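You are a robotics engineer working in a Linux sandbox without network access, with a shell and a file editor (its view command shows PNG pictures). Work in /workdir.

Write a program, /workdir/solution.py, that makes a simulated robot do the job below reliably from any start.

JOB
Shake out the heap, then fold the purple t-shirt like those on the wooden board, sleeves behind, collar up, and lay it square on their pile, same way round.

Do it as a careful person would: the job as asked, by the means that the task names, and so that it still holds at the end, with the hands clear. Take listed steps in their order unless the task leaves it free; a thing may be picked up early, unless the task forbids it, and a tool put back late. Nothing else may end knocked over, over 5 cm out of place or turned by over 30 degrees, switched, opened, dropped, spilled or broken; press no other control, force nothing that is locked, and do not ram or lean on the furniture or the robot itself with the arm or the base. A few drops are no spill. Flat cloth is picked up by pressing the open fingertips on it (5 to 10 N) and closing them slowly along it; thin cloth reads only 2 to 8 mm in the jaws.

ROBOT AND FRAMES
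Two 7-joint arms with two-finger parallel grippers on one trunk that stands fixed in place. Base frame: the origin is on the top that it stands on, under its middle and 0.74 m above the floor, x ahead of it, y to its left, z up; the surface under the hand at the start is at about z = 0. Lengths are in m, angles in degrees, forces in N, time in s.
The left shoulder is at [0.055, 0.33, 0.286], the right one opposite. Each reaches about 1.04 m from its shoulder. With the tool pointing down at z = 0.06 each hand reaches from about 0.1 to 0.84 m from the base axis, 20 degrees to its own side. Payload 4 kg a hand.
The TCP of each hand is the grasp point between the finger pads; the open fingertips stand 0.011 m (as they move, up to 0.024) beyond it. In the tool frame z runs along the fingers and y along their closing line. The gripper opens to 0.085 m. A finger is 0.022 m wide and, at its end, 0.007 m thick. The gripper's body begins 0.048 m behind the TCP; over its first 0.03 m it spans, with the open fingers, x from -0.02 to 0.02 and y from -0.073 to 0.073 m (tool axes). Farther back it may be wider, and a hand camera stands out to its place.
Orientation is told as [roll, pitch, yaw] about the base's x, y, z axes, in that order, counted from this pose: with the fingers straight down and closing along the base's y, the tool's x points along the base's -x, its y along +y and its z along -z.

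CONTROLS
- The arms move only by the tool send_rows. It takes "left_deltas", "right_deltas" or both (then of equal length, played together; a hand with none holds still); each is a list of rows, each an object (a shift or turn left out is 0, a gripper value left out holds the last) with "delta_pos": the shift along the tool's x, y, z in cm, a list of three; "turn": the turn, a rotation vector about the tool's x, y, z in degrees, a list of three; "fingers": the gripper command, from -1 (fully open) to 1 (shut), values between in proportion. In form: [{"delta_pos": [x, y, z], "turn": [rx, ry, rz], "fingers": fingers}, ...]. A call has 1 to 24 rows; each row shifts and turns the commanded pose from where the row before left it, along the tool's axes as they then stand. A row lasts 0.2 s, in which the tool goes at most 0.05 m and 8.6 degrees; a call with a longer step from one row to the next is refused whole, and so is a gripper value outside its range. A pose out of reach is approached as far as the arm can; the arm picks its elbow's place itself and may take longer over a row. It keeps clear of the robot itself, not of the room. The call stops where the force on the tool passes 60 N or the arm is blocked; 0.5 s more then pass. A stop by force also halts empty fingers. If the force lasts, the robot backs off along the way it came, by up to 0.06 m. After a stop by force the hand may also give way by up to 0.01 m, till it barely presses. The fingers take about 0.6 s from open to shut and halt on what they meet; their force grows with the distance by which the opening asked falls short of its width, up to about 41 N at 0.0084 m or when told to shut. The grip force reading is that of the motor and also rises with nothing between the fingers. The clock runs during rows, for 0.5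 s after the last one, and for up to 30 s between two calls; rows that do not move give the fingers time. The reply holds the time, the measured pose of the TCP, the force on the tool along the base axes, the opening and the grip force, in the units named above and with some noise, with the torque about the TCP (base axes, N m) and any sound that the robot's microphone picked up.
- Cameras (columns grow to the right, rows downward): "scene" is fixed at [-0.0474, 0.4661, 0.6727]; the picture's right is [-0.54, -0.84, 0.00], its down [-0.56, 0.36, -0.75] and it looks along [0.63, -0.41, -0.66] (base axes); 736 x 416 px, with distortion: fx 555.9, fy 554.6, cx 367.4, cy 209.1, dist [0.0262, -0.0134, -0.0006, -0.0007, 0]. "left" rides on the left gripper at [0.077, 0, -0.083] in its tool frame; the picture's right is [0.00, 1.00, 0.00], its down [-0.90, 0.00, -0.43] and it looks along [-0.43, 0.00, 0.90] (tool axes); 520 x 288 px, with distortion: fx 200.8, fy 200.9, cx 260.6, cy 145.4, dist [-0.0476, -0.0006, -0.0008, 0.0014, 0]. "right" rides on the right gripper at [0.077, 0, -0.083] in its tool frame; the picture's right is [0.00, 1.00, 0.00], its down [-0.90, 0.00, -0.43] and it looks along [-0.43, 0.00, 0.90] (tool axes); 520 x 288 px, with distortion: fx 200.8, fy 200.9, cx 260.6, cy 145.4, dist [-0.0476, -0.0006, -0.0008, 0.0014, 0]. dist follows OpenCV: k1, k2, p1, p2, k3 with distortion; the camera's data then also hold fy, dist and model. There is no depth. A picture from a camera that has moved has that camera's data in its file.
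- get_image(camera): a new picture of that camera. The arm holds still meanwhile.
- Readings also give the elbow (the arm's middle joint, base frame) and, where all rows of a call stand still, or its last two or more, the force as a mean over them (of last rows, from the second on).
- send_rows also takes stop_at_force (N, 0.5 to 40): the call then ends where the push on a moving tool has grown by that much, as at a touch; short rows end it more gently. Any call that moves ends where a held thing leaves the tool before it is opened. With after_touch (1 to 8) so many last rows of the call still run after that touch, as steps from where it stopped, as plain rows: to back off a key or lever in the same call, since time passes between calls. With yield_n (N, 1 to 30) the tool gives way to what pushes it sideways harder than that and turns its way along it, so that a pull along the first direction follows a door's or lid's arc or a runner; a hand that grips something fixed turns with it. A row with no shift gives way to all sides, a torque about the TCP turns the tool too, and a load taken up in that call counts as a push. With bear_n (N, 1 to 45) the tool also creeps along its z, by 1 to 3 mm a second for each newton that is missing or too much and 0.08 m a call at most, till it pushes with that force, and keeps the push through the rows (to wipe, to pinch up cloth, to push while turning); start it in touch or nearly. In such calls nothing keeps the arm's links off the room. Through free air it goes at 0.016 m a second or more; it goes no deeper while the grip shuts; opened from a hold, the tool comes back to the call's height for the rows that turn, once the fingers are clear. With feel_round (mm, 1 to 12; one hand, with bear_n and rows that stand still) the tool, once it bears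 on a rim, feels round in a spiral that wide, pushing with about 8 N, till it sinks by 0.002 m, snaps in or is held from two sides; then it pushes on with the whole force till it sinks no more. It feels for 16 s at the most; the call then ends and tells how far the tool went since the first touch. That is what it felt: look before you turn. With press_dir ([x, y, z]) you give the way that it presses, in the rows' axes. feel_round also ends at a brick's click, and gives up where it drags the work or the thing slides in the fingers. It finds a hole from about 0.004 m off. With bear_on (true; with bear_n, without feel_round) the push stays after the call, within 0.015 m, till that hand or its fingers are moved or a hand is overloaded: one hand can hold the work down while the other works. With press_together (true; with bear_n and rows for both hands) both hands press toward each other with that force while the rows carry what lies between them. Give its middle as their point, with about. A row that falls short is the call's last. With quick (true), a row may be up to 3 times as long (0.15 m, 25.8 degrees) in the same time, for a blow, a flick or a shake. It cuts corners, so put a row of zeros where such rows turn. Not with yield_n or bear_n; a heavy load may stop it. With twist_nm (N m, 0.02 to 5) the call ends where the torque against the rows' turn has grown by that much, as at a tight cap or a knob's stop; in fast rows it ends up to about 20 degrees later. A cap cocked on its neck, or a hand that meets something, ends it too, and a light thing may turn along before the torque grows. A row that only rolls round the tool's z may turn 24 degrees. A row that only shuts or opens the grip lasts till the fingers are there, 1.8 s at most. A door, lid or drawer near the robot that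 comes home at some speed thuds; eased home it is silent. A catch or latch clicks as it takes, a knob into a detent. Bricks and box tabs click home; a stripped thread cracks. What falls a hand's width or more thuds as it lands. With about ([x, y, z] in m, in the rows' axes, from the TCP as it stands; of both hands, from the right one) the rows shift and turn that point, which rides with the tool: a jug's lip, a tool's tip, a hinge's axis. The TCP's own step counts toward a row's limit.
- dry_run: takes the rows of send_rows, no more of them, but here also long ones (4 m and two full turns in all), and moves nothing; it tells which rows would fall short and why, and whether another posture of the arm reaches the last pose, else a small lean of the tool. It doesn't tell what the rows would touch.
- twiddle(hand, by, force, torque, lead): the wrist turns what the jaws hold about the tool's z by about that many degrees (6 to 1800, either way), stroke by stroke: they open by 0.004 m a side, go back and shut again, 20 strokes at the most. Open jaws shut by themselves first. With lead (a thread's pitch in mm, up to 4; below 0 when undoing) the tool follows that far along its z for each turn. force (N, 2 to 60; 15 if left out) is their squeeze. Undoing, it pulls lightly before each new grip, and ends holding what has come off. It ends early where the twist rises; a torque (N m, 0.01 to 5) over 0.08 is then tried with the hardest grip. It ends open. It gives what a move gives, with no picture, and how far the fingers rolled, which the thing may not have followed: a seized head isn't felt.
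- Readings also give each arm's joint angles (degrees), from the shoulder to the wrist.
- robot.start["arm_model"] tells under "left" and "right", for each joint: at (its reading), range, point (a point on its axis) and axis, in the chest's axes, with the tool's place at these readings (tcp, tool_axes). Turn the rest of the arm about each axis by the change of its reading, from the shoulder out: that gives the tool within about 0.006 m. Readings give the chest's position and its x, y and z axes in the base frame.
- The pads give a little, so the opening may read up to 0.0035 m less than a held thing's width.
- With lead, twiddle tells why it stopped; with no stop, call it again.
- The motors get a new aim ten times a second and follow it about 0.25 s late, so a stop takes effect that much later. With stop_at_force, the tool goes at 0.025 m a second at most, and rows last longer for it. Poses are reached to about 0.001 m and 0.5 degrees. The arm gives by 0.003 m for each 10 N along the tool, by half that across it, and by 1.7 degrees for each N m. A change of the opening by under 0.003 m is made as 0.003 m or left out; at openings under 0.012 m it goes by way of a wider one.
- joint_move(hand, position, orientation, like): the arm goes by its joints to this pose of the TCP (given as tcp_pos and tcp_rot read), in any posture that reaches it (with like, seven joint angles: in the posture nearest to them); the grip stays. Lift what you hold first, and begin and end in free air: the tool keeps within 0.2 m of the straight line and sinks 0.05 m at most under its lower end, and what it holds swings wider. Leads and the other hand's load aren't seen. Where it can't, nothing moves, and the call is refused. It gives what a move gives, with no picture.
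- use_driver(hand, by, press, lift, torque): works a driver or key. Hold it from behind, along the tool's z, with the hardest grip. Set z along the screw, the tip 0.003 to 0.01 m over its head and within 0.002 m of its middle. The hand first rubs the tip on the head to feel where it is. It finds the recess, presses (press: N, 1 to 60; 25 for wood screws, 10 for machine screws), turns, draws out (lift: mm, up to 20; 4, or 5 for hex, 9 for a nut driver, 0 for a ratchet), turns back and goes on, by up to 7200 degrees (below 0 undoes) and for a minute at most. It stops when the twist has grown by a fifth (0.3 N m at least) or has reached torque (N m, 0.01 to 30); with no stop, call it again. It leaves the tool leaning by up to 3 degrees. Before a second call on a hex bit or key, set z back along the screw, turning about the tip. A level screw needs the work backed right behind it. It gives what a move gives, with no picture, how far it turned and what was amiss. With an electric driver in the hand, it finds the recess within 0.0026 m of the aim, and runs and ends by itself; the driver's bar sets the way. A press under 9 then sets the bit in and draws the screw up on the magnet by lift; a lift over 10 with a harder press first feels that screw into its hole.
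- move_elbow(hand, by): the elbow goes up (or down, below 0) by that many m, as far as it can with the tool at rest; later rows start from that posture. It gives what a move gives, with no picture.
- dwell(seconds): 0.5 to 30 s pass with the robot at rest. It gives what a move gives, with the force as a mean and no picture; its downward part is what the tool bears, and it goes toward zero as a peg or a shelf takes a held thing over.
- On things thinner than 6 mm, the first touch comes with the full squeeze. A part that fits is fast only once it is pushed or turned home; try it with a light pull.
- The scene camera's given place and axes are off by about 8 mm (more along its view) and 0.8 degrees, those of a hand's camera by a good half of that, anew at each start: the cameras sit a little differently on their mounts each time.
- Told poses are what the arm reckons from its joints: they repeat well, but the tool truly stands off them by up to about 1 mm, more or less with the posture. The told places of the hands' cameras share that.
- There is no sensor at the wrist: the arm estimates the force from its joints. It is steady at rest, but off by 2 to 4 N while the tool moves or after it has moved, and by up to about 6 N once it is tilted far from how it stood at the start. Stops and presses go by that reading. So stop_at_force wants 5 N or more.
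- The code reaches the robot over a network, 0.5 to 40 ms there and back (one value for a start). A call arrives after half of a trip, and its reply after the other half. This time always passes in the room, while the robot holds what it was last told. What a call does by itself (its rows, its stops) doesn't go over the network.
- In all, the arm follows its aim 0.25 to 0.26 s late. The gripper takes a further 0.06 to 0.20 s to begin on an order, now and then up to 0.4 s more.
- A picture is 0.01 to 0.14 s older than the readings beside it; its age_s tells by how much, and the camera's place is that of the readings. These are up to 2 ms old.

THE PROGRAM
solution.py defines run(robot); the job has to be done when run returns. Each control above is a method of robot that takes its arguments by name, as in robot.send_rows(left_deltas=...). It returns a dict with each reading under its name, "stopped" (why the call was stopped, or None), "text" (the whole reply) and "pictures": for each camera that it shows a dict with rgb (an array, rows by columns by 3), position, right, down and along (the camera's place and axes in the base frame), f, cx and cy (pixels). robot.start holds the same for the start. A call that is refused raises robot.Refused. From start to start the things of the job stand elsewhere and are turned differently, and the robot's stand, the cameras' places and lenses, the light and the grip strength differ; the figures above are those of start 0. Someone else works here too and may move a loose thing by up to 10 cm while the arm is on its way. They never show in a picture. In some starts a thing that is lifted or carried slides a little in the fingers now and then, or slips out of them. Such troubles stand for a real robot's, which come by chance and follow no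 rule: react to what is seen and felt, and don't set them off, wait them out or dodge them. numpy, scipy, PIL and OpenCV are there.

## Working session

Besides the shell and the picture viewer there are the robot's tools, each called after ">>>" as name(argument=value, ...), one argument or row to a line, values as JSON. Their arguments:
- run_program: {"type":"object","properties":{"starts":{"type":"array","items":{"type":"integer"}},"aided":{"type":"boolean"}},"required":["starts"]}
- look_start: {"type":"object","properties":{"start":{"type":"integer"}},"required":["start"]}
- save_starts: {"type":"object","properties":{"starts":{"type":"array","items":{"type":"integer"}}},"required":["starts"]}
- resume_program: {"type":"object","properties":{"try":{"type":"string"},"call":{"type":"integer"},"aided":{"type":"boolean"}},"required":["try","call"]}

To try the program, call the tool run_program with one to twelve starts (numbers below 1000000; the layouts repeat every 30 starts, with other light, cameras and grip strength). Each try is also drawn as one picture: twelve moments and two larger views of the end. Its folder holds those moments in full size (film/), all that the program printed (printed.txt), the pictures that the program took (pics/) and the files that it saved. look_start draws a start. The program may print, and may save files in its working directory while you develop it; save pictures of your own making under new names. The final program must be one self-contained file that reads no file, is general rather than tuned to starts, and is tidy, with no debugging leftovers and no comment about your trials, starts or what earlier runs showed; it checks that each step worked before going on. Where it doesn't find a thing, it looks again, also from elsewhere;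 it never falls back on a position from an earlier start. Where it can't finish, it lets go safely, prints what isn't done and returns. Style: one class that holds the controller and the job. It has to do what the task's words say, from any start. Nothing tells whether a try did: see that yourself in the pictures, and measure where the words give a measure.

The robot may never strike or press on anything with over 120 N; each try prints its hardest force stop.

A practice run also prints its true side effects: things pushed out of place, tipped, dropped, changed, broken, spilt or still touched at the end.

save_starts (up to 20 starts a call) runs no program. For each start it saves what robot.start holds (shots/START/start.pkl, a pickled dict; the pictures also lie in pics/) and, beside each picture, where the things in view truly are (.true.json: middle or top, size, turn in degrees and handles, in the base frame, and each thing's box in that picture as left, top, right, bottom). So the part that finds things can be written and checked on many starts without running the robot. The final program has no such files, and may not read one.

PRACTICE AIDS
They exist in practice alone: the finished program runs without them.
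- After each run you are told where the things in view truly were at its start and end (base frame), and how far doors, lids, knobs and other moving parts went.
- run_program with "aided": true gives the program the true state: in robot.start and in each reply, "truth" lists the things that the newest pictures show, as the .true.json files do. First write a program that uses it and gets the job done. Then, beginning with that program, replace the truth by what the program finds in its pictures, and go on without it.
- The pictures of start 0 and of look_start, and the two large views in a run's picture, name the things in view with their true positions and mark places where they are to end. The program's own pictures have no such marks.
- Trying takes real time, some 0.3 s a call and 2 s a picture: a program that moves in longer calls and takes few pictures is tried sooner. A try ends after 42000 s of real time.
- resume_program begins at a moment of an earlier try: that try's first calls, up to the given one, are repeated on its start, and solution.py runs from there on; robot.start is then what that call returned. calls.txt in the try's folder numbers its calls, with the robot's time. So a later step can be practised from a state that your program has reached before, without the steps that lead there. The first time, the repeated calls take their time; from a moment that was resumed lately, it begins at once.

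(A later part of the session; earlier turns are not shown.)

```bash
cd /workdir && cat src/00_head.py src/10_plan.py
```

```text
"""Shake out a t-shirt, fold it and lay it on the pile, with two arms that stand in a corner.

Places are in the table's frame: the base frame turned so that x points at the right wall and y at
the left wall. Lengths are in m, angles in degrees. A hand's pose is the place of its shut fingertips
and the rotation matrix of the tool.
"""
from collections import namedtuple

import cv2
import numpy as np
from scipy import linalg, ndimage
from scipy.spatial.transform import Rotation

HANDS = ("left", "right")
OTHER = {"left": "right", "right": "left"}
X, Y, UP = np.eye(3)
TOOL_AT_REST = np.diag([-1.0, 1.0, -1.0])
ROW_TIME, MAX_ROWS, FULL_OPENING, TIP = 0.2, 24, 0.085, 0.024
CAMERA_PLACE = np.array([0.077, 0.0, -0.083 - TIP])
CAMERA_ALONG, CAMERA_UP = np.array([-0.43, 0.0, 0.90]), np.array([0.90, 0.0, 0.43])
# Balls (place in the tool frame, radius) that cover the fingers, the gripper and its cameras.
HAND_BALLS = np.array([
    [0, 0, -0.005, 0.018], [0, 0.04, -0.055, 0.026], [0, -0.04, -0.055, 0.026],
    [0, 0, -0.105, 0.042], [0.077, 0, -0.088, 0.024], [0.06, 0.025, -0.155, 0.026],
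    [0.06, -0.025, -0.155, 0.026], [0, 0, -0.17, 0.04], [0, 0, -0.24, 0.04]])
POST_TOP, SHELF_DEPTH, SHELF_HEIGHT, PINBOARD_DEPTH = 0.90, 0.20, 0.865, 0.015
MARGIN, FREE_KNOTS, JOINT_SPEED = 0.03, 12, 55.0
CELL = 0.002
# The top edge of a t-shirt: distances from its middle, and heights over the corners of the collar.
TOP_EDGE = np.array([[0, 30, 50, 66, 80, 90, 110, 130, 150, 170, 200],
                     [-9, -6, -2, 0, -13, -17, -25, -34, -46, -62, -95]]) / 1000

# Where a hand's shut fingertips are to go and how the tool is to stand, with the tolerances of the
# place, of the closing line's azimuth (spin) and slope (tilt), and of the fingers' direction (lean).
# hang is the length of the cloth below the hand; the way to a free goal is the planner's choice.
Goal = namedtuple("Goal", "p R shift spin tilt lean hang free",
                  defaults=(0.001, 2.0, 1.0, 2.0, 0.0, False))


# A thing seen from above: its cells, their places, its outline (anticlockwise, a point each CELL),
# and which points of the outline are in plain sight.
Shape = namedtuple("Shape", "mask places line plain picture")
# A folded shirt: its middle, the way to its collar, its length and its width.
Packet = namedtuple("Packet", "middle up length width")


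class Setback(Exception):
    """A step did not work; the job goes on from what is seen next."""


def unit(v):
    v = np.asarray(v, float)
    return v / np.maximum(np.linalg.norm(v, axis=-1, keepdims=True), 1e-12)


def toward(azimuth, elevation=0.0):
    a, e = np.radians([azimuth, elevation])
    return np.array([np.cos(a) * np.cos(e), np.sin(a) * np.cos(e), np.sin(e)])


def azimuth(v):
    return float(np.degrees(np.arctan2(v[1], v[0])))


def at(p, z):
    """The place over p at the height z."""
    return np.array([p[0], p[1], z], float)


def turn(vector):
    """The rotation matrices of rotation vectors in degrees."""
    v = np.asarray(vector, float)
    return Rotation.from_rotvec(v.reshape(-1, 3), degrees=True).as_matrix().reshape(v.shape + (3,))


def turn_of(R):
    """The rotation vectors in degrees of rotation matrices."""
    w = np.stack([R[..., 2, 1] - R[..., 1, 2], R[..., 0, 2] - R[..., 2, 0],
                  R[..., 1, 0] - R[..., 0, 1]], -1) / 2
    cosine = (R[..., 0, 0] + R[..., 1, 1] + R[..., 2, 2] - 1) / 2
    return unit(w) * np.degrees(np.arctan2(np.linalg.norm(w, axis=-1), cosine))[..., None]


def frame(z, x):
    """The rotation with this z axis and its x axis as near to x as may be."""
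    z = unit(z)
    x = unit(x - z * np.dot(x, z))
    return np.stack([x, np.cross(z, x), z], 1)


def down(camera_side, lean=0.0, lean_to=0.0):
    """The tool pointing down, its camera toward an azimuth, the fingers leant toward another."""
    return turn(lean * toward(lean_to - 90)) @ frame(-UP, toward(camera_side))


def looking(place, target, picture_up):
    """The pose that sets a hand's camera at a place and aims it at a target."""
    place = np.asarray(place, float)
    R = frame(target - place, picture_up) @ frame(CAMERA_ALONG, CAMERA_UP).T
    return place - R @ CAMERA_PLACE, R


def tip_setback(opening):
    """How far the fingertips draw back along the tool as they open."""
    return 0.057 * (1 - np.sqrt(1 - ((opening / 2 - 0.0062) / 0.057) ** 2))


def below(values, limit):
    return np.maximum(limit - values, 0)


def crowding(gaps, comfort):
    """The fault of gaps: slight below the comfortable width, grave below the margin."""
    return below(gaps, MARGIN) / 0.007 + below(gaps, comfort) / 0.08


def project(picture, points):
    """The pixels of points; those that the camera cannot see land far outside the picture."""
    d = np.asarray(points, float) - picture["position"]
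    depth = d @ picture["along"]
    x, y = (d @ picture[k] / np.maximum(depth, 1e-3) for k in ("right", "down"))
    k1, k2, p1, p2, k3 = picture["dist"]
    r2 = x * x + y * y
    gain = 1 + r2 * (k1 + r2 * (k2 + r2 * k3))
    u = picture["f"] * (x * gain + 2 * p1 * x * y + p2 * (r2 + 2 * x * x)) + picture["cx"]
    v = picture["fy"] * (y * gain + p1 * (r2 + 2 * y * y) + 2 * p2 * x * y) + picture["cy"]
    widest = 1.6 * (picture["cx"] ** 2 + picture["cy"] ** 2) / picture["f"] ** 2
    return np.where(((depth < 0.01) | (r2 > widest))[..., None], -1e4, np.stack([u, v], -1))


def rays(picture, pixels):
    pixels = np.asarray(pixels, float)
    K = np.array([[picture["f"], 0, picture["cx"]], [0, picture["fy"], picture["cy"]], [0, 0, 1]])
    n = cv2.undistortPoints(pixels.reshape(-1, 1, 2), K, np.array(picture["dist"], float))
    n = n.reshape(pixels.shape)
    return unit(n[..., :1] * picture["right"] + n[..., 1:] * picture["down"] + picture["along"])


def on_level(picture, pixels, z):
    """Where the rays of pixels meet the level plane at the height z."""
    d = rays(picture, pixels)
    return picture["position"] + d * ((z - picture["position"][2]) / d[..., 2])[..., None]


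def sample(picture, values, points):
    """Per-pixel values as seen at a 2D array of points; NaN outside the picture."""
    uv = project(picture, points).astype(np.float32)
    return cv2.remap(values.astype(np.float32), uv[..., 0], uv[..., 1], cv2.INTER_LINEAR,
                     borderValue=(np.nan,) * 4)


def purple(picture):
    r, g, b = cv2.split(cv2.GaussianBlur(picture["rgb"].astype(np.float32), (0, 0), 0.8) + 4)
    return (b > 1.13 * g) & (b > 0.93 * r) & (r > 0.98 * g) & (b > 22)


def pink(picture):
    r, g, b = cv2.split(cv2.GaussianBlur(picture["rgb"].astype(np.float32), (0, 0), 0.8) + 4)
    return (r > 1.2 * g) & (b > 0.88 * g) & (b < 0.97 * r) & (g > 60)


def resampled(line, step):
    arc = np.r_[0, np.cumsum(np.linalg.norm(np.diff(line, axis=0), axis=1))]
    return np.stack([np.interp(np.arange(0, arc[-1], step), arc, column) for column in line.T], 1)


def disc(radius):
    return cv2.getStructuringElement(cv2.MORPH_ELLIPSE, (2 * int(radius / CELL) + 1,) * 2)


def left_of(v):
    return np.cross(UP, v)


class ShirtFolder:
    """The controller of both arms and the job."""

    def __init__(self, robot):
        self.robot = robot
        self.reading = robot.start
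        self.random = np.random.default_rng(0)
        self.to_table, self.walls = self.find_corner()
        self.arms = {hand: self.arm_model(hand) for hand in HANDS}
        self.aim = {hand: self.pose(hand) for hand in HANDS}
        self.floor = 0.17
        self.route = None

    # ---------------------------------------------------------------- kinematics

    def arm_model(self, hand):
        start = self.robot.start
        model = start["arm_model"][hand]
        axes = np.array(start["chest axes"]) @ self.to_table.T
        origin = self.to_table @ start["chest position"]
        axis = unit(model["axis"] @ axes)
        tool = np.array(model["tool_axes"]) @ axes
        return dict(at=np.array(model["at"]), range=np.array(model["range"]), axis=axis,
                    cross=np.array([np.cross(np.eye(3), a) for a in axis]),
                    point=model["point"] @ axes + origin, tool=frame(tool[2], tool[0]),
                    tip=model["tcp"] @ axes + origin + TIP * tool[2])

    def forward(self, hand, q):
        """For n postures: the fingertips, the tool's axes, the joints' points and the Jacobian."""
        arm, n = self.arms[hand], len(q)
        angle = np.radians(q - arm["at"])[:, :, None, None]
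        K = arm["cross"]
        turns = np.eye(3) + np.sin(angle) * K + (1 - np.cos(angle)) * (K @ K)
        R, shift = np.tile(np.eye(3), (n, 1, 1)), np.zeros((n, 3))
        points, axes = np.empty((2, n, 7, 3))
        for i in range(7):
            points[:, i], axes[:, i] = R @ arm["point"][i] + shift, R @ arm["axis"][i]
            R = R @ turns[:, i]
            shift = points[:, i] - R @ arm["point"][i]
        tip = R @ arm["tip"] + shift
        return tip, R @ arm["tool"], points, np.dstack([np.cross(axes, tip[:, None] - points), axes])

    def follow(self, hand, q, p, R, turning, steps):
        """Postures near q that come close to poses; turning weighs the rotation against the place."""
        limits = self.arms[hand]["range"]
        weight = np.repeat([1.0, turning], 3)
        for _ in range(steps):
            tip, tool, _, J = self.forward(hand, q)
            error = np.hstack([p - tip, np.radians(turn_of(R @ tool.transpose(0, 2, 1)))]) * weight
            J = J * weight
            gram = J.transpose(0, 2, 1) @ J + 2e-4 * np.eye(6)
            dq = np.degrees(J @ np.linalg.solve(gram, error[..., None]))[..., 0]
            q = q + dq * np.minimum(1, 30 / (np.abs(dq).max(1, keepdims=True) + 1e-9))
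            q = np.clip(q, limits[:, 0] + 3, limits[:, 1] - 3)
        return q

    @staticmethod
    def ball_gaps(a, b):
        """The gap from each ball (place, radius) of a to the nearest one of b, in n scenes."""
        square = ((a[..., :3] ** 2).sum(-1)[:, :, None] + (b[..., :3] ** 2).sum(-1)[:, None]
                  - 2 * a[..., :3] @ b[..., :3].transpose(0, 2, 1))
        return (np.sqrt(np.abs(square)) - b[:, None, :, 3]).min(2) - a[..., 3]

    @staticmethod
    def post_gaps(balls):
        x, y, z, r = np.moveaxis(balls, 2, 0)
        radial = np.hypot(x, y)
        return np.minimum(np.hypot(radial, below(POST_TOP, z)) - 0.025,
                          np.hypot(below(0.09, radial), below(0.11, z))) - r

    def arm_terms(self, hand, q, track):
        """For n postures and their goals: weighted faults, the flaw (over 1: unfit), the balls that
        cover the arm, and the joint motion that only swings the elbow."""
        tip, tool, points, J = self.forward(hand, q)
        shoulder, elbow, wrist = points[:, 1], points[:, 3], points[:, 5]
        centres = [shoulder * [1, 1, k] for k in (0.2, 0.45, 0.72)]
        centres += [shoulder + (elbow - shoulder) * k for k in (0, 0.2, 0.4, 0.6, 0.8)]
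        centres += [elbow + J[:, 3, 3:] * k for k in (-0.02, 0.02)]
        centres += [elbow + (wrist - elbow) * k for k in (0.25, 0.5, 0.75, 1)]
        gripper = tip[:, None] + (HAND_BALLS[:, :3] - TIP * UP) @ tool.transpose(0, 2, 1)
        radii = np.r_[[0.05] * 3, 0.06, [0.05] * 6, [0.045] * 4, HAND_BALLS[:, 3]]
        balls = np.dstack([np.hstack([np.stack(centres, 1), gripper]), np.tile(radii, (len(q), 1))])
        x, y, z, r = np.moveaxis(balls[:, 4:], 2, 0)
        shelf = np.hypot(below(x, self.walls[0] - SHELF_DEPTH), below(z, SHELF_HEIGHT))
        pinboard = PINBOARD_DEPTH * np.clip(z / 0.1 - 1, 0, 1)
        gaps = np.hstack([np.minimum(shelf, self.walls[0] - x - pinboard) - r, self.walls[1] - y - r,
                          self.post_gaps(balls[:, 4:]), np.delete(z - r, 10, 1) + 0.015,
                          self.ball_gaps(balls[:, 13:], balls[:, :7]) - 0.01])
        limits = self.arms[hand]["range"]
        ends = np.minimum(q - limits[:, 0], limits[:, 1] - q)
        swing = np.stack([(-1) ** i * np.linalg.det(np.delete(J, i, 1)) for i in range(7)], 1)
        sines, cosines = np.sin(np.radians(q)), np.cos(np.radians(q))
        faults = np.hstack([
            (tip - track["p"]) * track["p_weight"],
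            ((tool - track["R"])[:, :, 1:] * track["R_weight"]).reshape(-1, 6),
            crowding(gaps, 0.07), below(ends, 16) / 3 + below(ends, 40) / 25,
            q[:, [2, 4]] / 75, below(q[:, 5:6], 25) / 30,
            below(z - r, track["floor"] - 0.04) / 0.01,
            below(-tool[:, 2, 2:], 0.0) * (track["hang"] > 0) / 0.04,
            below(np.hypot(sines[:, [1, 5, 1]], np.c_[cosines[:, [2, 4]], sines[:, 5]]), 0.65) / 0.06,
            below(q[:, 3:4], 38) / 4])
        flaw = np.maximum(np.abs(faults[:, :9]).max(1) / 3.5,
                          below(np.minimum(gaps.min(1), ends.min(1) / 500), MARGIN) / (MARGIN - 0.006))
        return faults, flaw, balls, unit(swing)

    def pair_terms(self, left, right, tracks):
        """Weighted faults of the arms' balls against each other and the cloth, and the flaw."""
        gaps = self.ball_gaps(left[:, 4:], right[:, 4:])
        columns = np.hstack([self.ball_gaps(left[:, 8:], right[:, :4]),
                             self.ball_gaps(right[:, 8:], left[:, :4])])
        gaps = np.hstack([gaps, columns])
        hangs = [track["hang"] for track in tracks]
        a = np.where(hangs[0] > 0, left[:, 14, :3], right[:, 14, :3])
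        b = np.where(hangs[1] > 0, right[:, 14, :3], a)
        hang = np.maximum(*hangs)
        cloth = np.stack([a + (b - a) * across - UP * (0.1 + below(0.1, hang) * depth)
                          for across in (0, 0.25, 0.5, 0.75, 1) for depth in (0.1, 0.4, 0.7, 1)], 1)
        cloth = np.dstack([cloth[..., :2], np.maximum(cloth[..., 2], 0), cloth[..., 0] * 0 + 0.04])
        brush = np.minimum(self.ball_gaps(cloth, np.hstack([left[:, :14], right[:, :14]])),
                           self.post_gaps(cloth))
        stretch = (np.linalg.norm(left[:, 14, :3] - right[:, 14, :3], axis=1, keepdims=True)
                   - np.linalg.norm(tracks[0]["p"] - tracks[1]["p"], axis=1, keepdims=True))
        faults = np.hstack([crowding(gaps - 0.01, 0.11), below(brush, 0.02) * (hang > 0) / 0.03,
                            np.maximum(stretch / 0.003, -stretch / 0.02) * (np.minimum(*hangs) > 0)])
        return faults, below(gaps.min(1), MARGIN) / (MARGIN - 0.006)

    # ---------------------------------------------------------------- planning

    def tracks(self, stages):
        """Each hand's goals spread over knots, and the number of knots in each stage.

        A hand without a goal in a stage goes where it must to make room for the other; a hand that
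        holds cloth takes the nearer of the two rolls that give its goal's closing line.
        """
        lasts = {hand: Goal(*self.aim[hand], None) for hand in HANDS}
        knots, counts = {hand: [] for hand in HANDS}, []
        for stage in stages:
            count = max(FREE_KNOTS if goal.free else int(np.linalg.norm(goal.p - lasts[h].p) / 0.045) + 1
                        for h, goal in stage.items())
            counts.append(count)
            for hand in HANDS:
                last, goal = lasts[hand], stage.get(hand)
                if goal is None:
                    goal = last._replace(shift=1e3, spin=1e6, tilt=1e6, lean=1e6, hang=0.0, free=True)
                if goal.hang and goal.R[:, 0] @ last.R[:, 0] < 0:
                    goal = goal._replace(R=goal.R * [-1, -1, 1])
                before = goal if last.shift is None or goal.free else last
                ends = [np.r_[np.ones(3) * g.shift, np.radians([g.spin, g.spin, g.tilt] + [g.lean] * 3)]
                        for g in (before, goal)]
                rotation = Rotation.from_matrix(goal.R @ last.R.T).as_rotvec(degrees=True)
                for share in np.arange(1, count + 1) / count:
                    between = goal.free and (share < 1 or hand not in stage)
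                    weight = (not between) / (ends[0] + (ends[1] - ends[0]) * share)
                    height = self.aim[hand][0][2] + 0.04 * len(knots[hand])
                    knots[hand].append(dict(
                        p=last.p + (goal.p - last.p) * share, R=turn(rotation * share) @ last.R,
                        p_weight=weight[:3], R_weight=weight[3:].reshape(2, 3).T, hang=[goal.hang],
                        floor=[min(self.floor, height) * between], free=[goal.free],
                        slack=[min(goal.spin, goal.lean, goal.tilt), goal.spin, goal.lean]))
                lasts[hand] = goal
        return [{key: np.array([knot[key] for knot in knots[hand]]) for key in knots[hand][0]}
                for hand in HANDS], counts

    def guesses(self, hand, track, counts, may_flip, n=48):
        """n rough joint paths along a track, and for each whether the tool is rolled half a turn."""
        rnd, q = self.random, np.tile(self.joints(hand), (n, 1))
        flip = np.where(may_flip & (rnd.random(n) < 0.5), -1, 1)
        roll = np.stack([flip, flip, np.ones(n)], 1)[:, None]
        noise = rnd.normal(0, 1, (n, 3)) * rnd.random((n, 1))
        path = []
        for end, count in zip(np.cumsum(counts), counts):
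            tilt, spin, lean = np.minimum(track["slack"][end - 1], 50)
            offset = turn(noise * [(tilt + lean) / 2, (tilt + lean) / 2, spin])
            if not track["p_weight"][end - 1].any():
                path += [q] * count
            elif track["free"][end - 1, 0]:
                seeds = q + rnd.normal(0, 1, (n, 7)) * rnd.uniform(0, 70, (n, 1))
                goal = self.follow(hand, seeds, track["p"][end - 1],
                                   offset @ track["R"][end - 1] * roll, 0.3, 16)
                bow = rnd.normal(0, 1, (n, 7)) * rnd.uniform(0, 20, (n, 1))
                path += [q + (goal - q) * s + bow * np.sin(np.pi * s)
                         for s in np.arange(1, count + 1) / count]
            else:
                for k in range(end - count, end):
                    q = self.follow(hand, q, track["p"][k], offset @ track["R"][k] * roll,
                                    0.3 / (1 + tilt / 8), 2)
                    path.append(q)
            q = path[-1]
        return np.stack(path, 1), roll

    def path_terms(self, Q, tracks):
        """For n paths (n, knots, 14): the faults and flaws at each knot, and the elbows' swings."""
        n, count = Q.shape[:2]
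        tracks = [{k: np.concatenate([v] * n) for k, v in track.items()} for track in tracks]
        q = Q.reshape(-1, 2, 7)
        faults, flaws, balls, swings = zip(*[self.arm_terms(hand, q[:, i], tracks[i])
                                             for i, hand in enumerate(HANDS)])
        pair, flaw = self.pair_terms(*balls, tracks)
        return (np.hstack([*faults, pair]).reshape(n, count, -1),
                np.max([*flaws, flaw], 0).reshape(n, count), np.stack(swings, 1).reshape(n, count, 2, 7))

    def refine(self, Q, tracks, slip=12.0):
        """Bend a path till it meets its goals, keeps clear, and needs no swing of the elbows.

        Rows only steer the tool, and the arm follows them with the least joint motion; so only a
        path without such swings is the one that the arm takes. Gives the path, its cost and flaw.
        """
        count, now = len(Q), np.hstack([self.joints(hand) for hand in HANDS])
        steps = np.eye(count) - np.eye(count, k=-1)
        smooth = steps.T @ steps / 14 ** 2 + np.diff(steps, axis=0).T @ np.diff(steps, axis=0) / 12 ** 2
        smooth = np.kron(smooth, np.diag(np.tile([1, 1, 1, 1, 0.8, 0.8, 0.5], 2)))
        nudges = np.vstack([np.zeros(14), 0.02 * np.eye(14)])[:, None]
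        knot, arm = np.arange(count)[:, None], np.arange(2)

        def measure(Q, faults, swings, slip):
            step = (steps @ (Q - now)).reshape(count, 2, 7)
            mean = (swings + np.vstack([swings[:1], swings[:-1]])) / 2
            drift, offset = (mean * step).sum(2), (Q - now).ravel()
            cost = (faults ** 2).sum() + (drift ** 2).sum() / slip ** 2 + offset @ smooth @ offset
            return cost, step, mean, drift

        for _ in range(40):
            slip = max(0.2, slip * 0.7)
            faults, _, swings = self.path_terms(Q + nudges, tracks)
            cost, step, mean, drift = measure(Q, faults[0], swings[0], slip)
            J = (faults[1:] - faults[0]).transpose(1, 0, 2) / 0.02
            bend = (swings[1:] - swings[0]) / 0.02
            D = np.zeros((count, 2, count, 2, 7))
            for lag, sign in ((1, -1), (0, 1)):
                there = np.maximum(knot[:, 0] - lag, 0)
                part = np.einsum("ajkai,kai->kaj", bend.reshape(2, 7, count, 2, 7)[:, :, there], step)
                D[knot, arm, there[:, None], arm] += part / 2 + sign * mean * (knot >= lag)[..., None]
            D = D.reshape(2 * count, -1) / slip
            H = smooth + D.T @ D + linalg.block_diag(*(J @ J.transpose(0, 2, 1)))
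            g = (smooth @ (Q - now).ravel() + D.T @ drift.ravel() / slip
                 + (J @ faults[0][..., None]).ravel())
            bands = np.array([np.pad(np.diagonal(H, -k), (0, k)) for k in range(min(42, len(H)))])
            trials = []
            for damping in (0.002, 0.02, 0.2, 2, 20):
                damped = np.vstack([bands[0] + damping, bands[1:]])
                trials.append(Q - linalg.solveh_banded(damped, g, lower=True).reshape(Q.shape))
            faults, flaws, swings = self.path_terms(np.array(trials), tracks)
            results = [measure(t, f, s, slip) for t, f, s in zip(trials, faults, swings)]
            best = int(np.argmin([result[0] for result in results]))
            Q, gain = trials[best], 1 - results[best][0] / cost
            if slip == 0.2 and gain < 0.012:
                break
        return Q, results[best][0], self.rehearse(Q, tracks)

    def rehearse(self, Q, tracks):
        """The worst flaw on the paths that the arms take if their tools follow Q."""
        taken = []
        for hand, path in zip(HANDS, np.hsplit(Q, 2)):
            q = self.joints(hand)[None]
            path = np.vstack([q, path])
            poses = self.forward(hand, np.linspace(path[:-1], path[1:], 4, axis=1)[:, 1:].reshape(-1, 7))
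            taken.append([q := self.follow(hand, q, p, R, 0.3, 2) for p, R in zip(*poses[:2])][2::3])
        faults, flaws, _ = self.path_terms(np.dstack(taken).transpose(1, 0, 2), tracks)
        self.flaws = flaws[0], faults[0]
        return max(flaws.max(), np.abs(np.hstack(np.squeeze(taken, 2)) - Q).max() / 12)

    def plan(self, stages, flips=(), attempts=6):
        """Set the route: a joint path of both arms through stages (goals for one hand or both).

        The hands among flips may stand rolled by half a turn against their goals.
        """
        tracks, counts = self.tracks(stages)
        choices = []
        for hand, track in zip(HANDS, tracks):
            Q, roll = self.guesses(hand, track, counts, hand in flips)
            many = {k: np.concatenate([v] * len(Q)) for k, v in track.items()}
            many["R"] = (track["R"] * roll[:, None]).reshape(-1, 3, 3)
            faults, _, balls, _ = self.arm_terms(hand, Q.reshape(-1, 7), many)
            faults, balls = faults.reshape(len(Q), -1), balls.reshape(len(Q), len(Q[0]), -1, 4)
            moves = np.diff(Q, axis=1, prepend=np.tile(self.joints(hand), (len(Q), 1, 1)))
            cost = 4 * np.log1p(faults ** 2 / 4).sum(1) + (moves ** 2).sum((1, 2)) / 14 ** 2
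            choices.append([(cost[i], Q[i], {**track, "R": track["R"] * roll[i]}, balls[i])
                            for i in np.argsort(cost)[:attempts]])
        pairs = [(a, b) for a in choices[0] for b in choices[1]]
        costs = [a[0] + b[0] + 4 * np.log1p(self.pair_terms(a[3], b[3], tracks)[0] ** 2 / 4).sum()
                 for a, b in pairs]
        costs, results = np.reshape(costs, (attempts, attempts)), []
        while len(results) < attempts:
            i, j = np.unravel_index(costs.argmin(), costs.shape)
            a, b = choices[0][i], choices[1][j]
            Q, cost, flaw = self.refine(np.hstack([a[1], b[1]]), [a[2], b[2]])
            results.append((max(flaw, 0.6), cost, Q, [a[2], b[2]], self.flaws))
            costs[i] *= 2
            costs[:, j] *= 2
            flaw, cost, Q, tracks, self.flaws = min(results, key=lambda result: result[:2])
            if flaw < 0.6 + 0.08 * len(results):
                break
        self.verdict = flaw, cost, len(results)
        if flaw > 1:
            raise Setback("there is no room for a move")
        self.route = Q, tracks, counts
```

```bash
cd /workdir && cat src/20_move.py src/30_see.py
```

```text
    # ---------------------------------------------------------------- motion

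    def joints(self, hand):
        return np.array(self.reading[hand + "_joint angles"], float)

    def pose(self, hand):
        R = Rotation.from_euler("xyz", self.reading[hand + "_tcp_rot"], degrees=True).as_matrix()
        R = self.to_table @ R @ TOOL_AT_REST
        return self.to_table @ self.reading[hand + "_tcp_pos"] + TIP * R[:, 2], R

    def send(self, rows, openings=None, **options):
        """Send one pose a row for each hand, with openings (one, or one a row). True if all ran."""
        for first in range(0, len(next(iter(rows.values()))), MAX_ROWS):
            deltas = {}
            for hand, poses in rows.items():
                deltas[hand + "_deltas"] = chunk = []
                for i, (p, R) in list(enumerate(poses))[first:first + MAX_ROWS]:
                    p0, R0 = self.aim[hand]
                    shift = p - p0 - TIP * (R - R0)[:, 2]
                    chunk.append({"delta_pos": (100 * R0.T @ shift).tolist(),
                                  "turn": turn_of(R0.T @ R).tolist()})
                    if openings and hand in openings:
                        opening = np.broadcast_to(openings[hand], len(poses))[i]
                        chunk[-1]["fingers"] = float(np.clip(1 - 2 * opening / FULL_OPENING, -1, 1))
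                    self.aim[hand] = p, R
            self.reading = self.robot.send_rows(**deltas, **options)
            cut = bool(self.reading["stopped"]) or "out of reach" in self.reading["text"]
            if cut or "bear_n" in options:
                self.aim.update({hand: self.pose(hand) for hand in rows})
            if cut:
                return False
        return True

    def move(self, poses, speed=0.22, spin=40.0, ease=0.0, least=0.0, openings=None):
        """Take hands through poses in step; ease is the time to get up to speed, least each leg's."""
        knots = {h: [self.aim[h]] + list(path) for h, path in poses.items()}
        legs = {h: [(b[0] - a[0], turn_of(b[1] @ a[1].T)) for a, b in zip(path, path[1:])]
                for h, path in knots.items()}
        lasts = np.max([[max(np.linalg.norm(d) / speed, np.linalg.norm(w) / spin, 1e-4)
                         for d, w in path] for path in legs.values()], 0)
        lasts = np.maximum(lasts, least)
        times = np.r_[0, np.cumsum(lasts)]
        pace = np.convolve(np.ones(int(np.ceil(times[-1] / ROW_TIME))),
                           np.ones(1 + int(round(ease / ROW_TIME))))
        rows = {h: [] for h in poses}
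        for time in np.cumsum(pace) / pace.sum() * times[-1]:
            k = min(np.searchsorted(times, time) - 1, len(lasts) - 1)
            share = (time - times[k]) / lasts[k]
            for h in poses:
                (p, R), (d, w) = knots[h][k], legs[h][k]
                rows[h].append((p + d * share, turn(w * share) @ R))
        if not self.send(rows, openings, **({"quick": True} if speed > 0.225 or spin > 42 else {})):
            raise Setback("a move was cut short: %s" % (self.reading["stopped"] or "out of reach"))

    def play(self, stages=None, speed=0.35, spin=80.0, ease=0.2, openings=None):
        """Run the next stages of the route (or all), mending it where the arms have strayed."""
        Q, tracks, counts = self.route
        left = sum(counts[:stages])
        while left:
            now = np.hstack([self.joints(hand) for hand in HANDS])
            if self.rehearse(Q, tracks) > 0.9:
                Q, _, flaw = self.refine(Q, tracks, 3.0)
                if flaw > 1.1:
                    raise Setback("the arms have strayed from their way")
            knots = np.vstack([now, Q[:left]])
            dense = np.vstack([now, np.linspace(knots[:-1], knots[1:], 3, axis=1)[:, 1:].reshape(-1, 14)])
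            poses = {hand: self.forward(hand, q)[:2] for hand, q in zip(HANDS, np.hsplit(dense, 2))}
            lasts = [np.abs(np.diff(dense, axis=0)).max(1) / JOINT_SPEED]
            for P, R in poses.values():
                lasts += [np.linalg.norm(np.diff(P, axis=0), axis=1) / speed,
                          np.linalg.norm(turn_of(R[1:] @ R[:-1].transpose(0, 2, 1)), axis=1) / spin]
            lasts = np.max(lasts, 0)
            calls = np.ceil(lasts.sum() / (MAX_ROWS * ROW_TIME - ease - 0.7))
            count = np.abs(lasts.cumsum()[1::2] - lasts.sum() / calls).argmin() + 1
            self.move({hand: list(zip(P, R))[1:2 * count + 1] for hand, (P, R) in poses.items()},
                      speed, spin, ease, lasts[:2 * count], openings)
            self.last_knot = Q[count - 1]
            Q, left = Q[count:], left - count
            tracks = [{key: values[count:] for key, values in track.items()} for track in tracks]
        self.route = Q, tracks, counts[stages:]

    def go(self, *stages, flips=(), **options):
        self.plan(stages, flips)
        self.play(**options)

    def keep(self, hand, hang, shift=0.02):
        """The goal of a hand that holds cloth about where it is."""
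        return Goal(*self.aim[hand], shift, 30, 30, 30, hang)

    def pinch(self, hands, opening, height=0.0):
        """Press the open fingertips down to a height, and shut them slowly along it."""
        widths = opening * np.array([1, 1, 1, 0.75, 0.5, 0.25, 0, 0, 0])
        poses = {}
        for hand in hands:
            p, R = self.aim[hand]
            R = frame(np.cross(R[:, 0], at(R[:, 1], 0)), np.cross(at(R[:, 1], 0), R[:, 2]))
            poses[hand] = [(at(p, height) + R[:, 2] * tip_setback(w), R @ turn(0.7 * (i % 2) * UP))
                           for i, w in enumerate(np.r_[opening, widths[:-1]])]
        self.send(poses, {hand: widths for hand in hands})

    def let_go(self, hands, opening=0.03):
        self.send({hand: [(self.aim[hand][0] + 2e-4 * (i % 2) * UP, self.aim[hand][1]) for i in range(3)]
                   for hand in hands}, {hand: opening for hand in hands})

    def shake(self, hands, stroke, times=3):
        shares = [0.5, 1, 0, -1] + [0, 1, 0, -1] * (times - 1) + [-0.4, 0]
        self.send({hand: [(self.aim[hand][0] + stroke * share, self.aim[hand][1]) for share in shares]
                   for hand in hands}, quick=True)

    # ---------------------------------------------------------------- vision

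    def in_table_frame(self, picture):
        turned = {k: self.to_table @ picture[k] for k in ("position", "right", "down", "along")}
        return {**picture, **turned}

    def picture(self, camera):
        return self.in_table_frame(self.robot.get_image(camera=camera)["pictures"][camera])

    def find_corner(self):
        """The table's frame and the walls, from where the wood's colour ends in two lines."""
        pictures = [self.robot.start["pictures"][hand] for hand in HANDS]
        warmth = []
        for picture in pictures:
            rgb = cv2.GaussianBlur(picture["rgb"].astype(np.float32), (0, 0), 1) + 2
            hidden = ndimage.binary_dilation(purple(picture) | (rgb.max(2) < 55), iterations=4)
            warmth.append(np.where(hidden, np.nan, np.log(rgb[..., 0] / rgb[..., 2])))
        across, along = np.arange(0.25, 0.9, 0.002), np.arange(-0.35, 0.9, 0.006)
        found = []
        for angle in np.arange(33.0, 58.0):
            axes, edges = turn(angle * UP), []
            for normal, side in (axes[:2], axes[1::-1]):
                points = across[:, None, None] * normal + along[:, None] * side
                maps = [sample(p, w, points) for p, w in zip(pictures, warmth)]
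                drop = sum(np.clip(np.nan_to_num(m[:-6] - m[6:]), -0.15, 0.15).sum(1) for m in maps)
                edges.append((drop.max(), across[3 + drop.argmax()]))
            found.append((edges[0][0] + edges[1][0], angle, edges[0][1], edges[1][1]))
        _, angle, *walls = max(found)
        return turn(angle * UP), np.array(walls)

    def shape(self, picture, colour=purple, z=0.003, low=(-0.3, -0.2), high=None):
        """The largest patch of a colour, seen as lying at a height between two corners, or None."""
        high = self.walls if high is None else high
        x, y = np.meshgrid(np.arange(low[0], high[0], CELL), np.arange(low[1], high[1], CELL))
        places = np.dstack([x, y, np.full_like(x, z)])
        coloured = colour(picture)
        share = sample(picture, coloured, places)
        dark = sample(picture, ~coloured & (picture["rgb"].max(2) < 60), places)
        mask = (ndimage.gaussian_filter(np.nan_to_num(share), 1) > 0.5).astype(np.uint8)
        labels, count = ndimage.label(cv2.morphologyEx(mask, cv2.MORPH_CLOSE, disc(0.008)))
        sizes = np.bincount(labels.ravel())[1:]
        if count == 0 or sizes.max() * CELL ** 2 < 0.003:
            return None
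        mask = ndimage.binary_fill_holes(labels == sizes.argmax() + 1)
        cells = max(cv2.findContours(mask.astype(np.uint8), cv2.RETR_EXTERNAL, cv2.CHAIN_APPROX_NONE)[0],
                    key=len)[::-1, 0]
        line = ndimage.gaussian_filter1d(places[cells[:, 1], cells[:, 0]], 1.5, axis=0, mode="wrap")
        line = resampled(np.vstack([line, line[:1]]), CELL)
        hidden = ndimage.binary_opening(~(dark < 0.5), iterations=3)
        hidden = ndimage.binary_dilation(hidden, iterations=5, border_value=1)
        i, j = np.round((line[:, :2] - low) / CELL).astype(int).T
        return Shape(mask, places, line, ~hidden[j, i], picture)

    @staticmethod
    def bends(shape, reach):
        """At each point of an outline: how far it turns within reach, and the way out of the shape."""
        n = int(reach / CELL)
        before = unit(shape.line - np.roll(shape.line, n, 0))
        after = unit(np.roll(shape.line, -n, 0) - shape.line)
        angle = np.degrees(np.arctan2(np.cross(before, after)[:, 2], (before * after).sum(1)))
        return angle, -left_of(unit(before + after))

    def find_hem(self, shape):
        """The two square corners of a straight edge as long as the hem, each with its way out."""
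        angle, outward = self.bends(shape, 0.04)
        peaks = ndimage.maximum_filter1d(angle, 41, mode="wrap") == angle
        corners = np.flatnonzero(peaks & (angle > 55) & shape.plain)
        for a, b in zip(corners, np.roll(corners, -1)):
            edge = np.roll(shape.line, -a, 0)[:(b - a) % len(angle) + 1]
            along = unit(edge[-1] - edge[0])
            if (0.39 < np.linalg.norm(edge[-1] - edge[0]) < 0.5 and max(angle[[a, b]]) < 120
                    and np.abs((edge - edge[0]) @ left_of(along)).max() < 0.025):
                return [(shape.line[i], outward[i]) for i in (a, b)]
        return None

    @staticmethod
    def find_collar(shape, reach=0.14):
        """The best match of a shirt's top edge in an outline: its error, its middle, the way up."""
        x = np.linspace(0, TOP_EDGE[0, -1], 200)
        half = resampled(np.c_[x, np.interp(x, *TOP_EDGE)], CELL)[:int(reach / CELL)] @ [1, 1j]
        model = np.r_[half[:0:-1], -half.conj()]
        index = (np.arange(len(shape.line))[:, None] + np.arange(1 - len(half), len(half))) % len(shape.line)
        seen = (shape.line[:, :2] @ [1, 1j])[index]
        across = ((seen - seen.mean(1, keepdims=True)) * (model - model.mean()).conj()).sum(1)
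        across /= np.abs(across)
        middle = seen.mean(1) - across * model.mean()
        local = (seen - middle[:, None]) / across[:, None]
        error = np.sqrt(((local.imag - np.interp(np.abs(local.real), *TOP_EDGE)) ** 2).mean(1)
                        + 0.1 * ((local.real - model.real) ** 2).mean(1))
        i = np.where(shape.plain[index].all(1), error, 1).argmin()
        return (error[i], np.array([middle[i].real, middle[i].imag, 0]),
                np.array([-across[i].imag, across[i].real, 0]))

    def find_tip(self, shape, way=None):
        """The end that sticks out most (or farthest one way), and its way out."""
        angle, outward = self.bends(shape, 0.05)
        spokes = shape.line - shape.places[shape.mask].mean(0)
        score = angle / 4000 + (np.linalg.norm(spokes, axis=1) if way is None else spokes @ way)
        i = np.where(shape.plain & (shape.line[:, :2] < self.walls - 0.05).all(1), score, -9).argmax()
        return shape.line[i], outward[i]

    @staticmethod
    def measure_packet(shape):
        """The rectangle round a folded shirt; the collar is at the end whose corners are cut off."""
        line = shape.line
        axes = [toward(a) for a in np.arange(0, 180, 0.25)]
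        cells = shape.places[shape.mask]
        up = min(axes, key=lambda u: np.ptp(line @ u) * np.ptp(line @ left_of(u)) * (1 + 0.01 * np.ptp(line @ left_of(u))))
        along, across = line @ up, line @ left_of(up)
        middle = up * (along.max() + along.min()) / 2 + left_of(up) * (across.max() + across.min()) / 2
        if (cells.mean(0) - middle) @ up > 0:
            up = -up
        return Packet(at(middle, line[0, 2]), up, np.ptp(along), np.ptp(across))
```

```bash
cd /workdir && cat src/40_job.py dev/j.py dev/e8.py dev/b.sh
```

```text
    # ---------------------------------------------------------------- handling

    def bay(self, ahead, left, z):
        """A place told along and across the corner's bisector, kept clear of the walls."""
        left += np.clip(0.45 * (self.walls[1] - self.walls[0]), -0.05, 0.04)
        return np.minimum(ahead * toward(45) + left * toward(135) + z * UP, [*self.walls - 0.08, z])

    @staticmethod
    def holding(p, line, shift=0.02, slack=60.0, lean=0.0, lean_to=45.0):
        """The goal of a hand that holds cloth whose plane has the azimuth line."""
        return Goal(np.array(p, float), down(line, lean, lean_to), shift, slack, slack, slack, p[2])

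    def spread(self, ahead, span, z, shift=0.012):
        """The goals of both hands as they hold the shirt up across the corner."""
        lean = np.interp(z, [0.3, 0.7], [0, 50])
        return {hand: self.holding(self.bay(ahead, side * span / 2, z), 135, shift, 45, lean)
                for hand, side in zip(HANDS, (1, -1))}

    @staticmethod
    def viewing(place, target, picture_up):
        pose = looking(place, np.array(target, float), toward(picture_up))
        return Goal(*pose, 0.03, 25, 12, 8, 0.0, True)

    def survey(self):
        """The shirt as each hand's camera sees it from above the table."""
        self.go({"left": self.viewing((0.10, 0.30, 0.55), (0.13, 0.27, 0), -5),
                 "right": self.viewing((0.29, 0.07, 0.55), (0.26, 0.12, 0), 95)},
                openings=dict.fromkeys(HANDS, FULL_OPENING))
        return [shape for hand in HANDS if (shape := self.shape(self.picture(hand)))]

    def take(self, spots, then, meanwhile=None, opening=0.05, spin=10.0):
        """Pinch the cloth at spots (for each hand a place and the azimuth of the pinched ridge),
        with the route planned on through the stages that follow."""
        stages = [{**(meanwhile or {}),
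                   **{hand: Goal(at(p, z), down(ridge), 0.001, spin, 1, 20, 0.0, free)
                      for hand, (p, ridge) in spots.items()}}
                  for z, free in ((0.09, True), (0.02, False))]
        self.plan(stages + then, tuple(spots))
        self.play(2, openings=dict.fromkeys(spots, opening))
        self.pinch(spots, opening, 0.001)

    def shake_and_lay(self, depth, span):
        """The stages that lift the shirt by two ends and lay it down with its lower edge trailing."""
        return [self.spread(0.26, 0.9 * span, 0.4, 0.04), self.spread(0.21, span, depth + 0.08),
                self.spread(0.15, span, depth + 0.02), self.spread(0.25, span, depth - 0.05),
                self.spread(0.36, span, depth - 0.14), self.spread(0.45, span, depth - 0.32),
                self.spread(0.46, span, 0.1, 0.02)]

    def run_shake_and_lay(self):
        self.play(2)
        self.shake(HANDS, 0.035 * toward(45) + 0.015 * UP, 2)
        self.play(speed=0.22, ease=0.4)

    def open_heap(self, tip, way):
        """From one end of the heap to the shirt laid down by both sleeves."""
        lift = [self.holding((0.2, 0.28, 0.4), azimuth(way), 0.05, 90),
                self.holding((0.14, 0.3, 0.87), 105, 0.015, 60, 80, 105)]
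        drag = [self.holding(p, 105, 0.015, 60, lean, 100) for p, lean in (
            ((0.05, 0.33, 0.81), 75), ((0.2, 0.28, 0.73), 65), ((0.33, 0.21, 0.65), 60),
            ((0.41, 0.16, 0.58), 55))]
        self.take({"right": (tip - 0.015 * way, azimuth(way))}, [{"right": g} for g in lift + drag],
                  opening=0.06)
        self.play(2)
        self.shake(["right"], 0.04 * toward(105) + 0.015 * UP, 3)
        self.play(speed=0.22, ease=0.4)
        tip, way = self.look_for_end("left", toward(155))
        self.take({"left": (tip - 0.012 * way, azimuth(way))}, self.shake_and_lay(0.56, 0.6)[:-1]
                  + [{"left": self.spread(0.46, 0.6, 0.12)["left"], "right": self.spread(0.42, 0.6, 0.25)["right"]}],
                  {"right": self.keep("right", 0.58)}, spin=20)
        self.run_shake_and_lay()
        self.let_go(["left"])
        tip, way = self.look_for_end("left", toward(205))
        self.take({"left": (tip - 0.015 * way, azimuth(way))}, self.shake_and_lay(0.58, 0.6),
                  {"right": self.keep("right", 0.25)}, spin=20)
        self.run_shake_and_lay()
        self.let_go(HANDS)

    def look_for_end(self, hand, way):
        other = OTHER[hand]
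        self.go({hand: self.viewing((0.1, 0.28, 0.45), (0.12, 0.26, 0), -5),
                 other: self.keep(other, self.aim[other][0][2])}, openings={hand: FULL_OPENING})
        return self.find_tip(self.shape(self.picture(hand)), way)

    def by_side(self, spots):
        """Two spots dealt out to the hands."""
        return dict(zip(HANDS, sorted(spots, key=lambda spot: spot[0] @ toward(-45))))

    def lay_by_hem(self, corners):
        spots = self.by_side([(p - 0.02 * way, azimuth(way) + 90) for p, way in corners])
        span = np.linalg.norm(spots["left"][0] - spots["right"][0])
        self.take(spots, self.shake_and_lay(0.645, span), spin=20)
        self.run_shake_and_lay()
        self.let_go(HANDS)

    def fold_in_half(self, middle, up, half=0.16):
        inside = np.interp(half, *TOP_EDGE) - 0.02
        spots = self.by_side([(middle + inside * up + side * half * left_of(up), azimuth(up) + 90 - 12 * side)
                              for side in (1, -1)])
        end, y = self.walls[0] - 0.06, min(self.walls[1] - 0.27, 0.24)
        path = [(0.0, 0.66, 50), (0.0, 0.63, 50), (-0.12, 0.57, 45), (-0.32, 0.36, 25), (-0.34, 0.27, 10),
                (-0.2, 0.23, 10), (-0.06, 0.12, 15), (0.0, 0.025, 20)]
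        stages = [{hand: self.holding((end + x, y + side * half, z), 90, 0.002, 25, lean, 0)
                   for hand, side in zip(HANDS, (1, -1))} for x, z, lean in path]
        self.take(spots, [self.spread(0.26, 2 * half, 0.4), self.spread(0.3, 2 * half, 0.71)] + stages)
        self.play(2)
        self.shake(HANDS, 0.035 * toward(45) + 0.015 * UP, 2)
        self.play(speed=0.2, ease=0.4)
        self.let_go(HANDS)
        self.move({hand: [(self.aim[hand][0] + 0.06 * UP, self.aim[hand][1])] for hand in HANDS})

class Job(Dev):
    def survey(s):
        r=super().survey(); s.snap(); return r
    def snap(s):
        if not FAKE: s.picture('scene')
    def shake(s,*a,**k):
        super().shake(*a,**k); s.snap()
    def plan(s,*a,**k):
        try: super().plan(*a,**k)
        except Setback: print(why(s)); raise
        if _os.environ.get('V'):
            for i in np.cumsum(s.route[2])-1: print('     ',s.route[0][i].round().astype(int))
    def look_for_end(s,hand,way):
        if FAKE:
            try: super().look_for_end(hand,way)
            except AttributeError: pass
            return (V(.09,.31,0),toward(155)) if way[1]>0 else (s.bay(.2,.1,0),toward(200))
        r=super().look_for_end(hand,way); print('END',r[0],azimuth(r[1])); return r
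def exp(robot):
    c=Job(robot); shapes=c.survey()
    own,neck,mid=c.true(); tip,way=own[2],unit(at(own[2]-mid,0))
    if not FAKE: print('A',tip,azimuth(way),'seen',[(t[0].round(3),round(azimuth(t[1]))) for t in map(c.find_tip,shapes)])
    c.open_heap(tip,way)
    shapes=c.survey()
    hem=[(c.bay(.24,s*.225,0),toward(225-45*s)) for s in (1,-1)] if FAKE else next(filter(None,map(c.find_hem,shapes)))
    print('HEM',hem); c.lay_by_hem(hem)
    shapes=c.survey()
    e,m,u=(0,c.bay(.2,0,0),toward(225)) if FAKE else min(map(c.find_collar,shapes),key=lambda r:r[0])
    print('COLLAR',e,m,azimuth(u)); c.fold_in_half(m,u)
    c.survey()
#!/bin/bash
# b.sh            -> final solution ; b.sh dev/eN.py -> dev build
cd /workdir
if [ $# -eq 0 ]; then cat src/*.py > solution.py; else cat src/[0-8]*.py dev/dbg.py "$@" > solution.py; fi
python3 -c "import ast;ast.parse(open('solution.py').read())"
```

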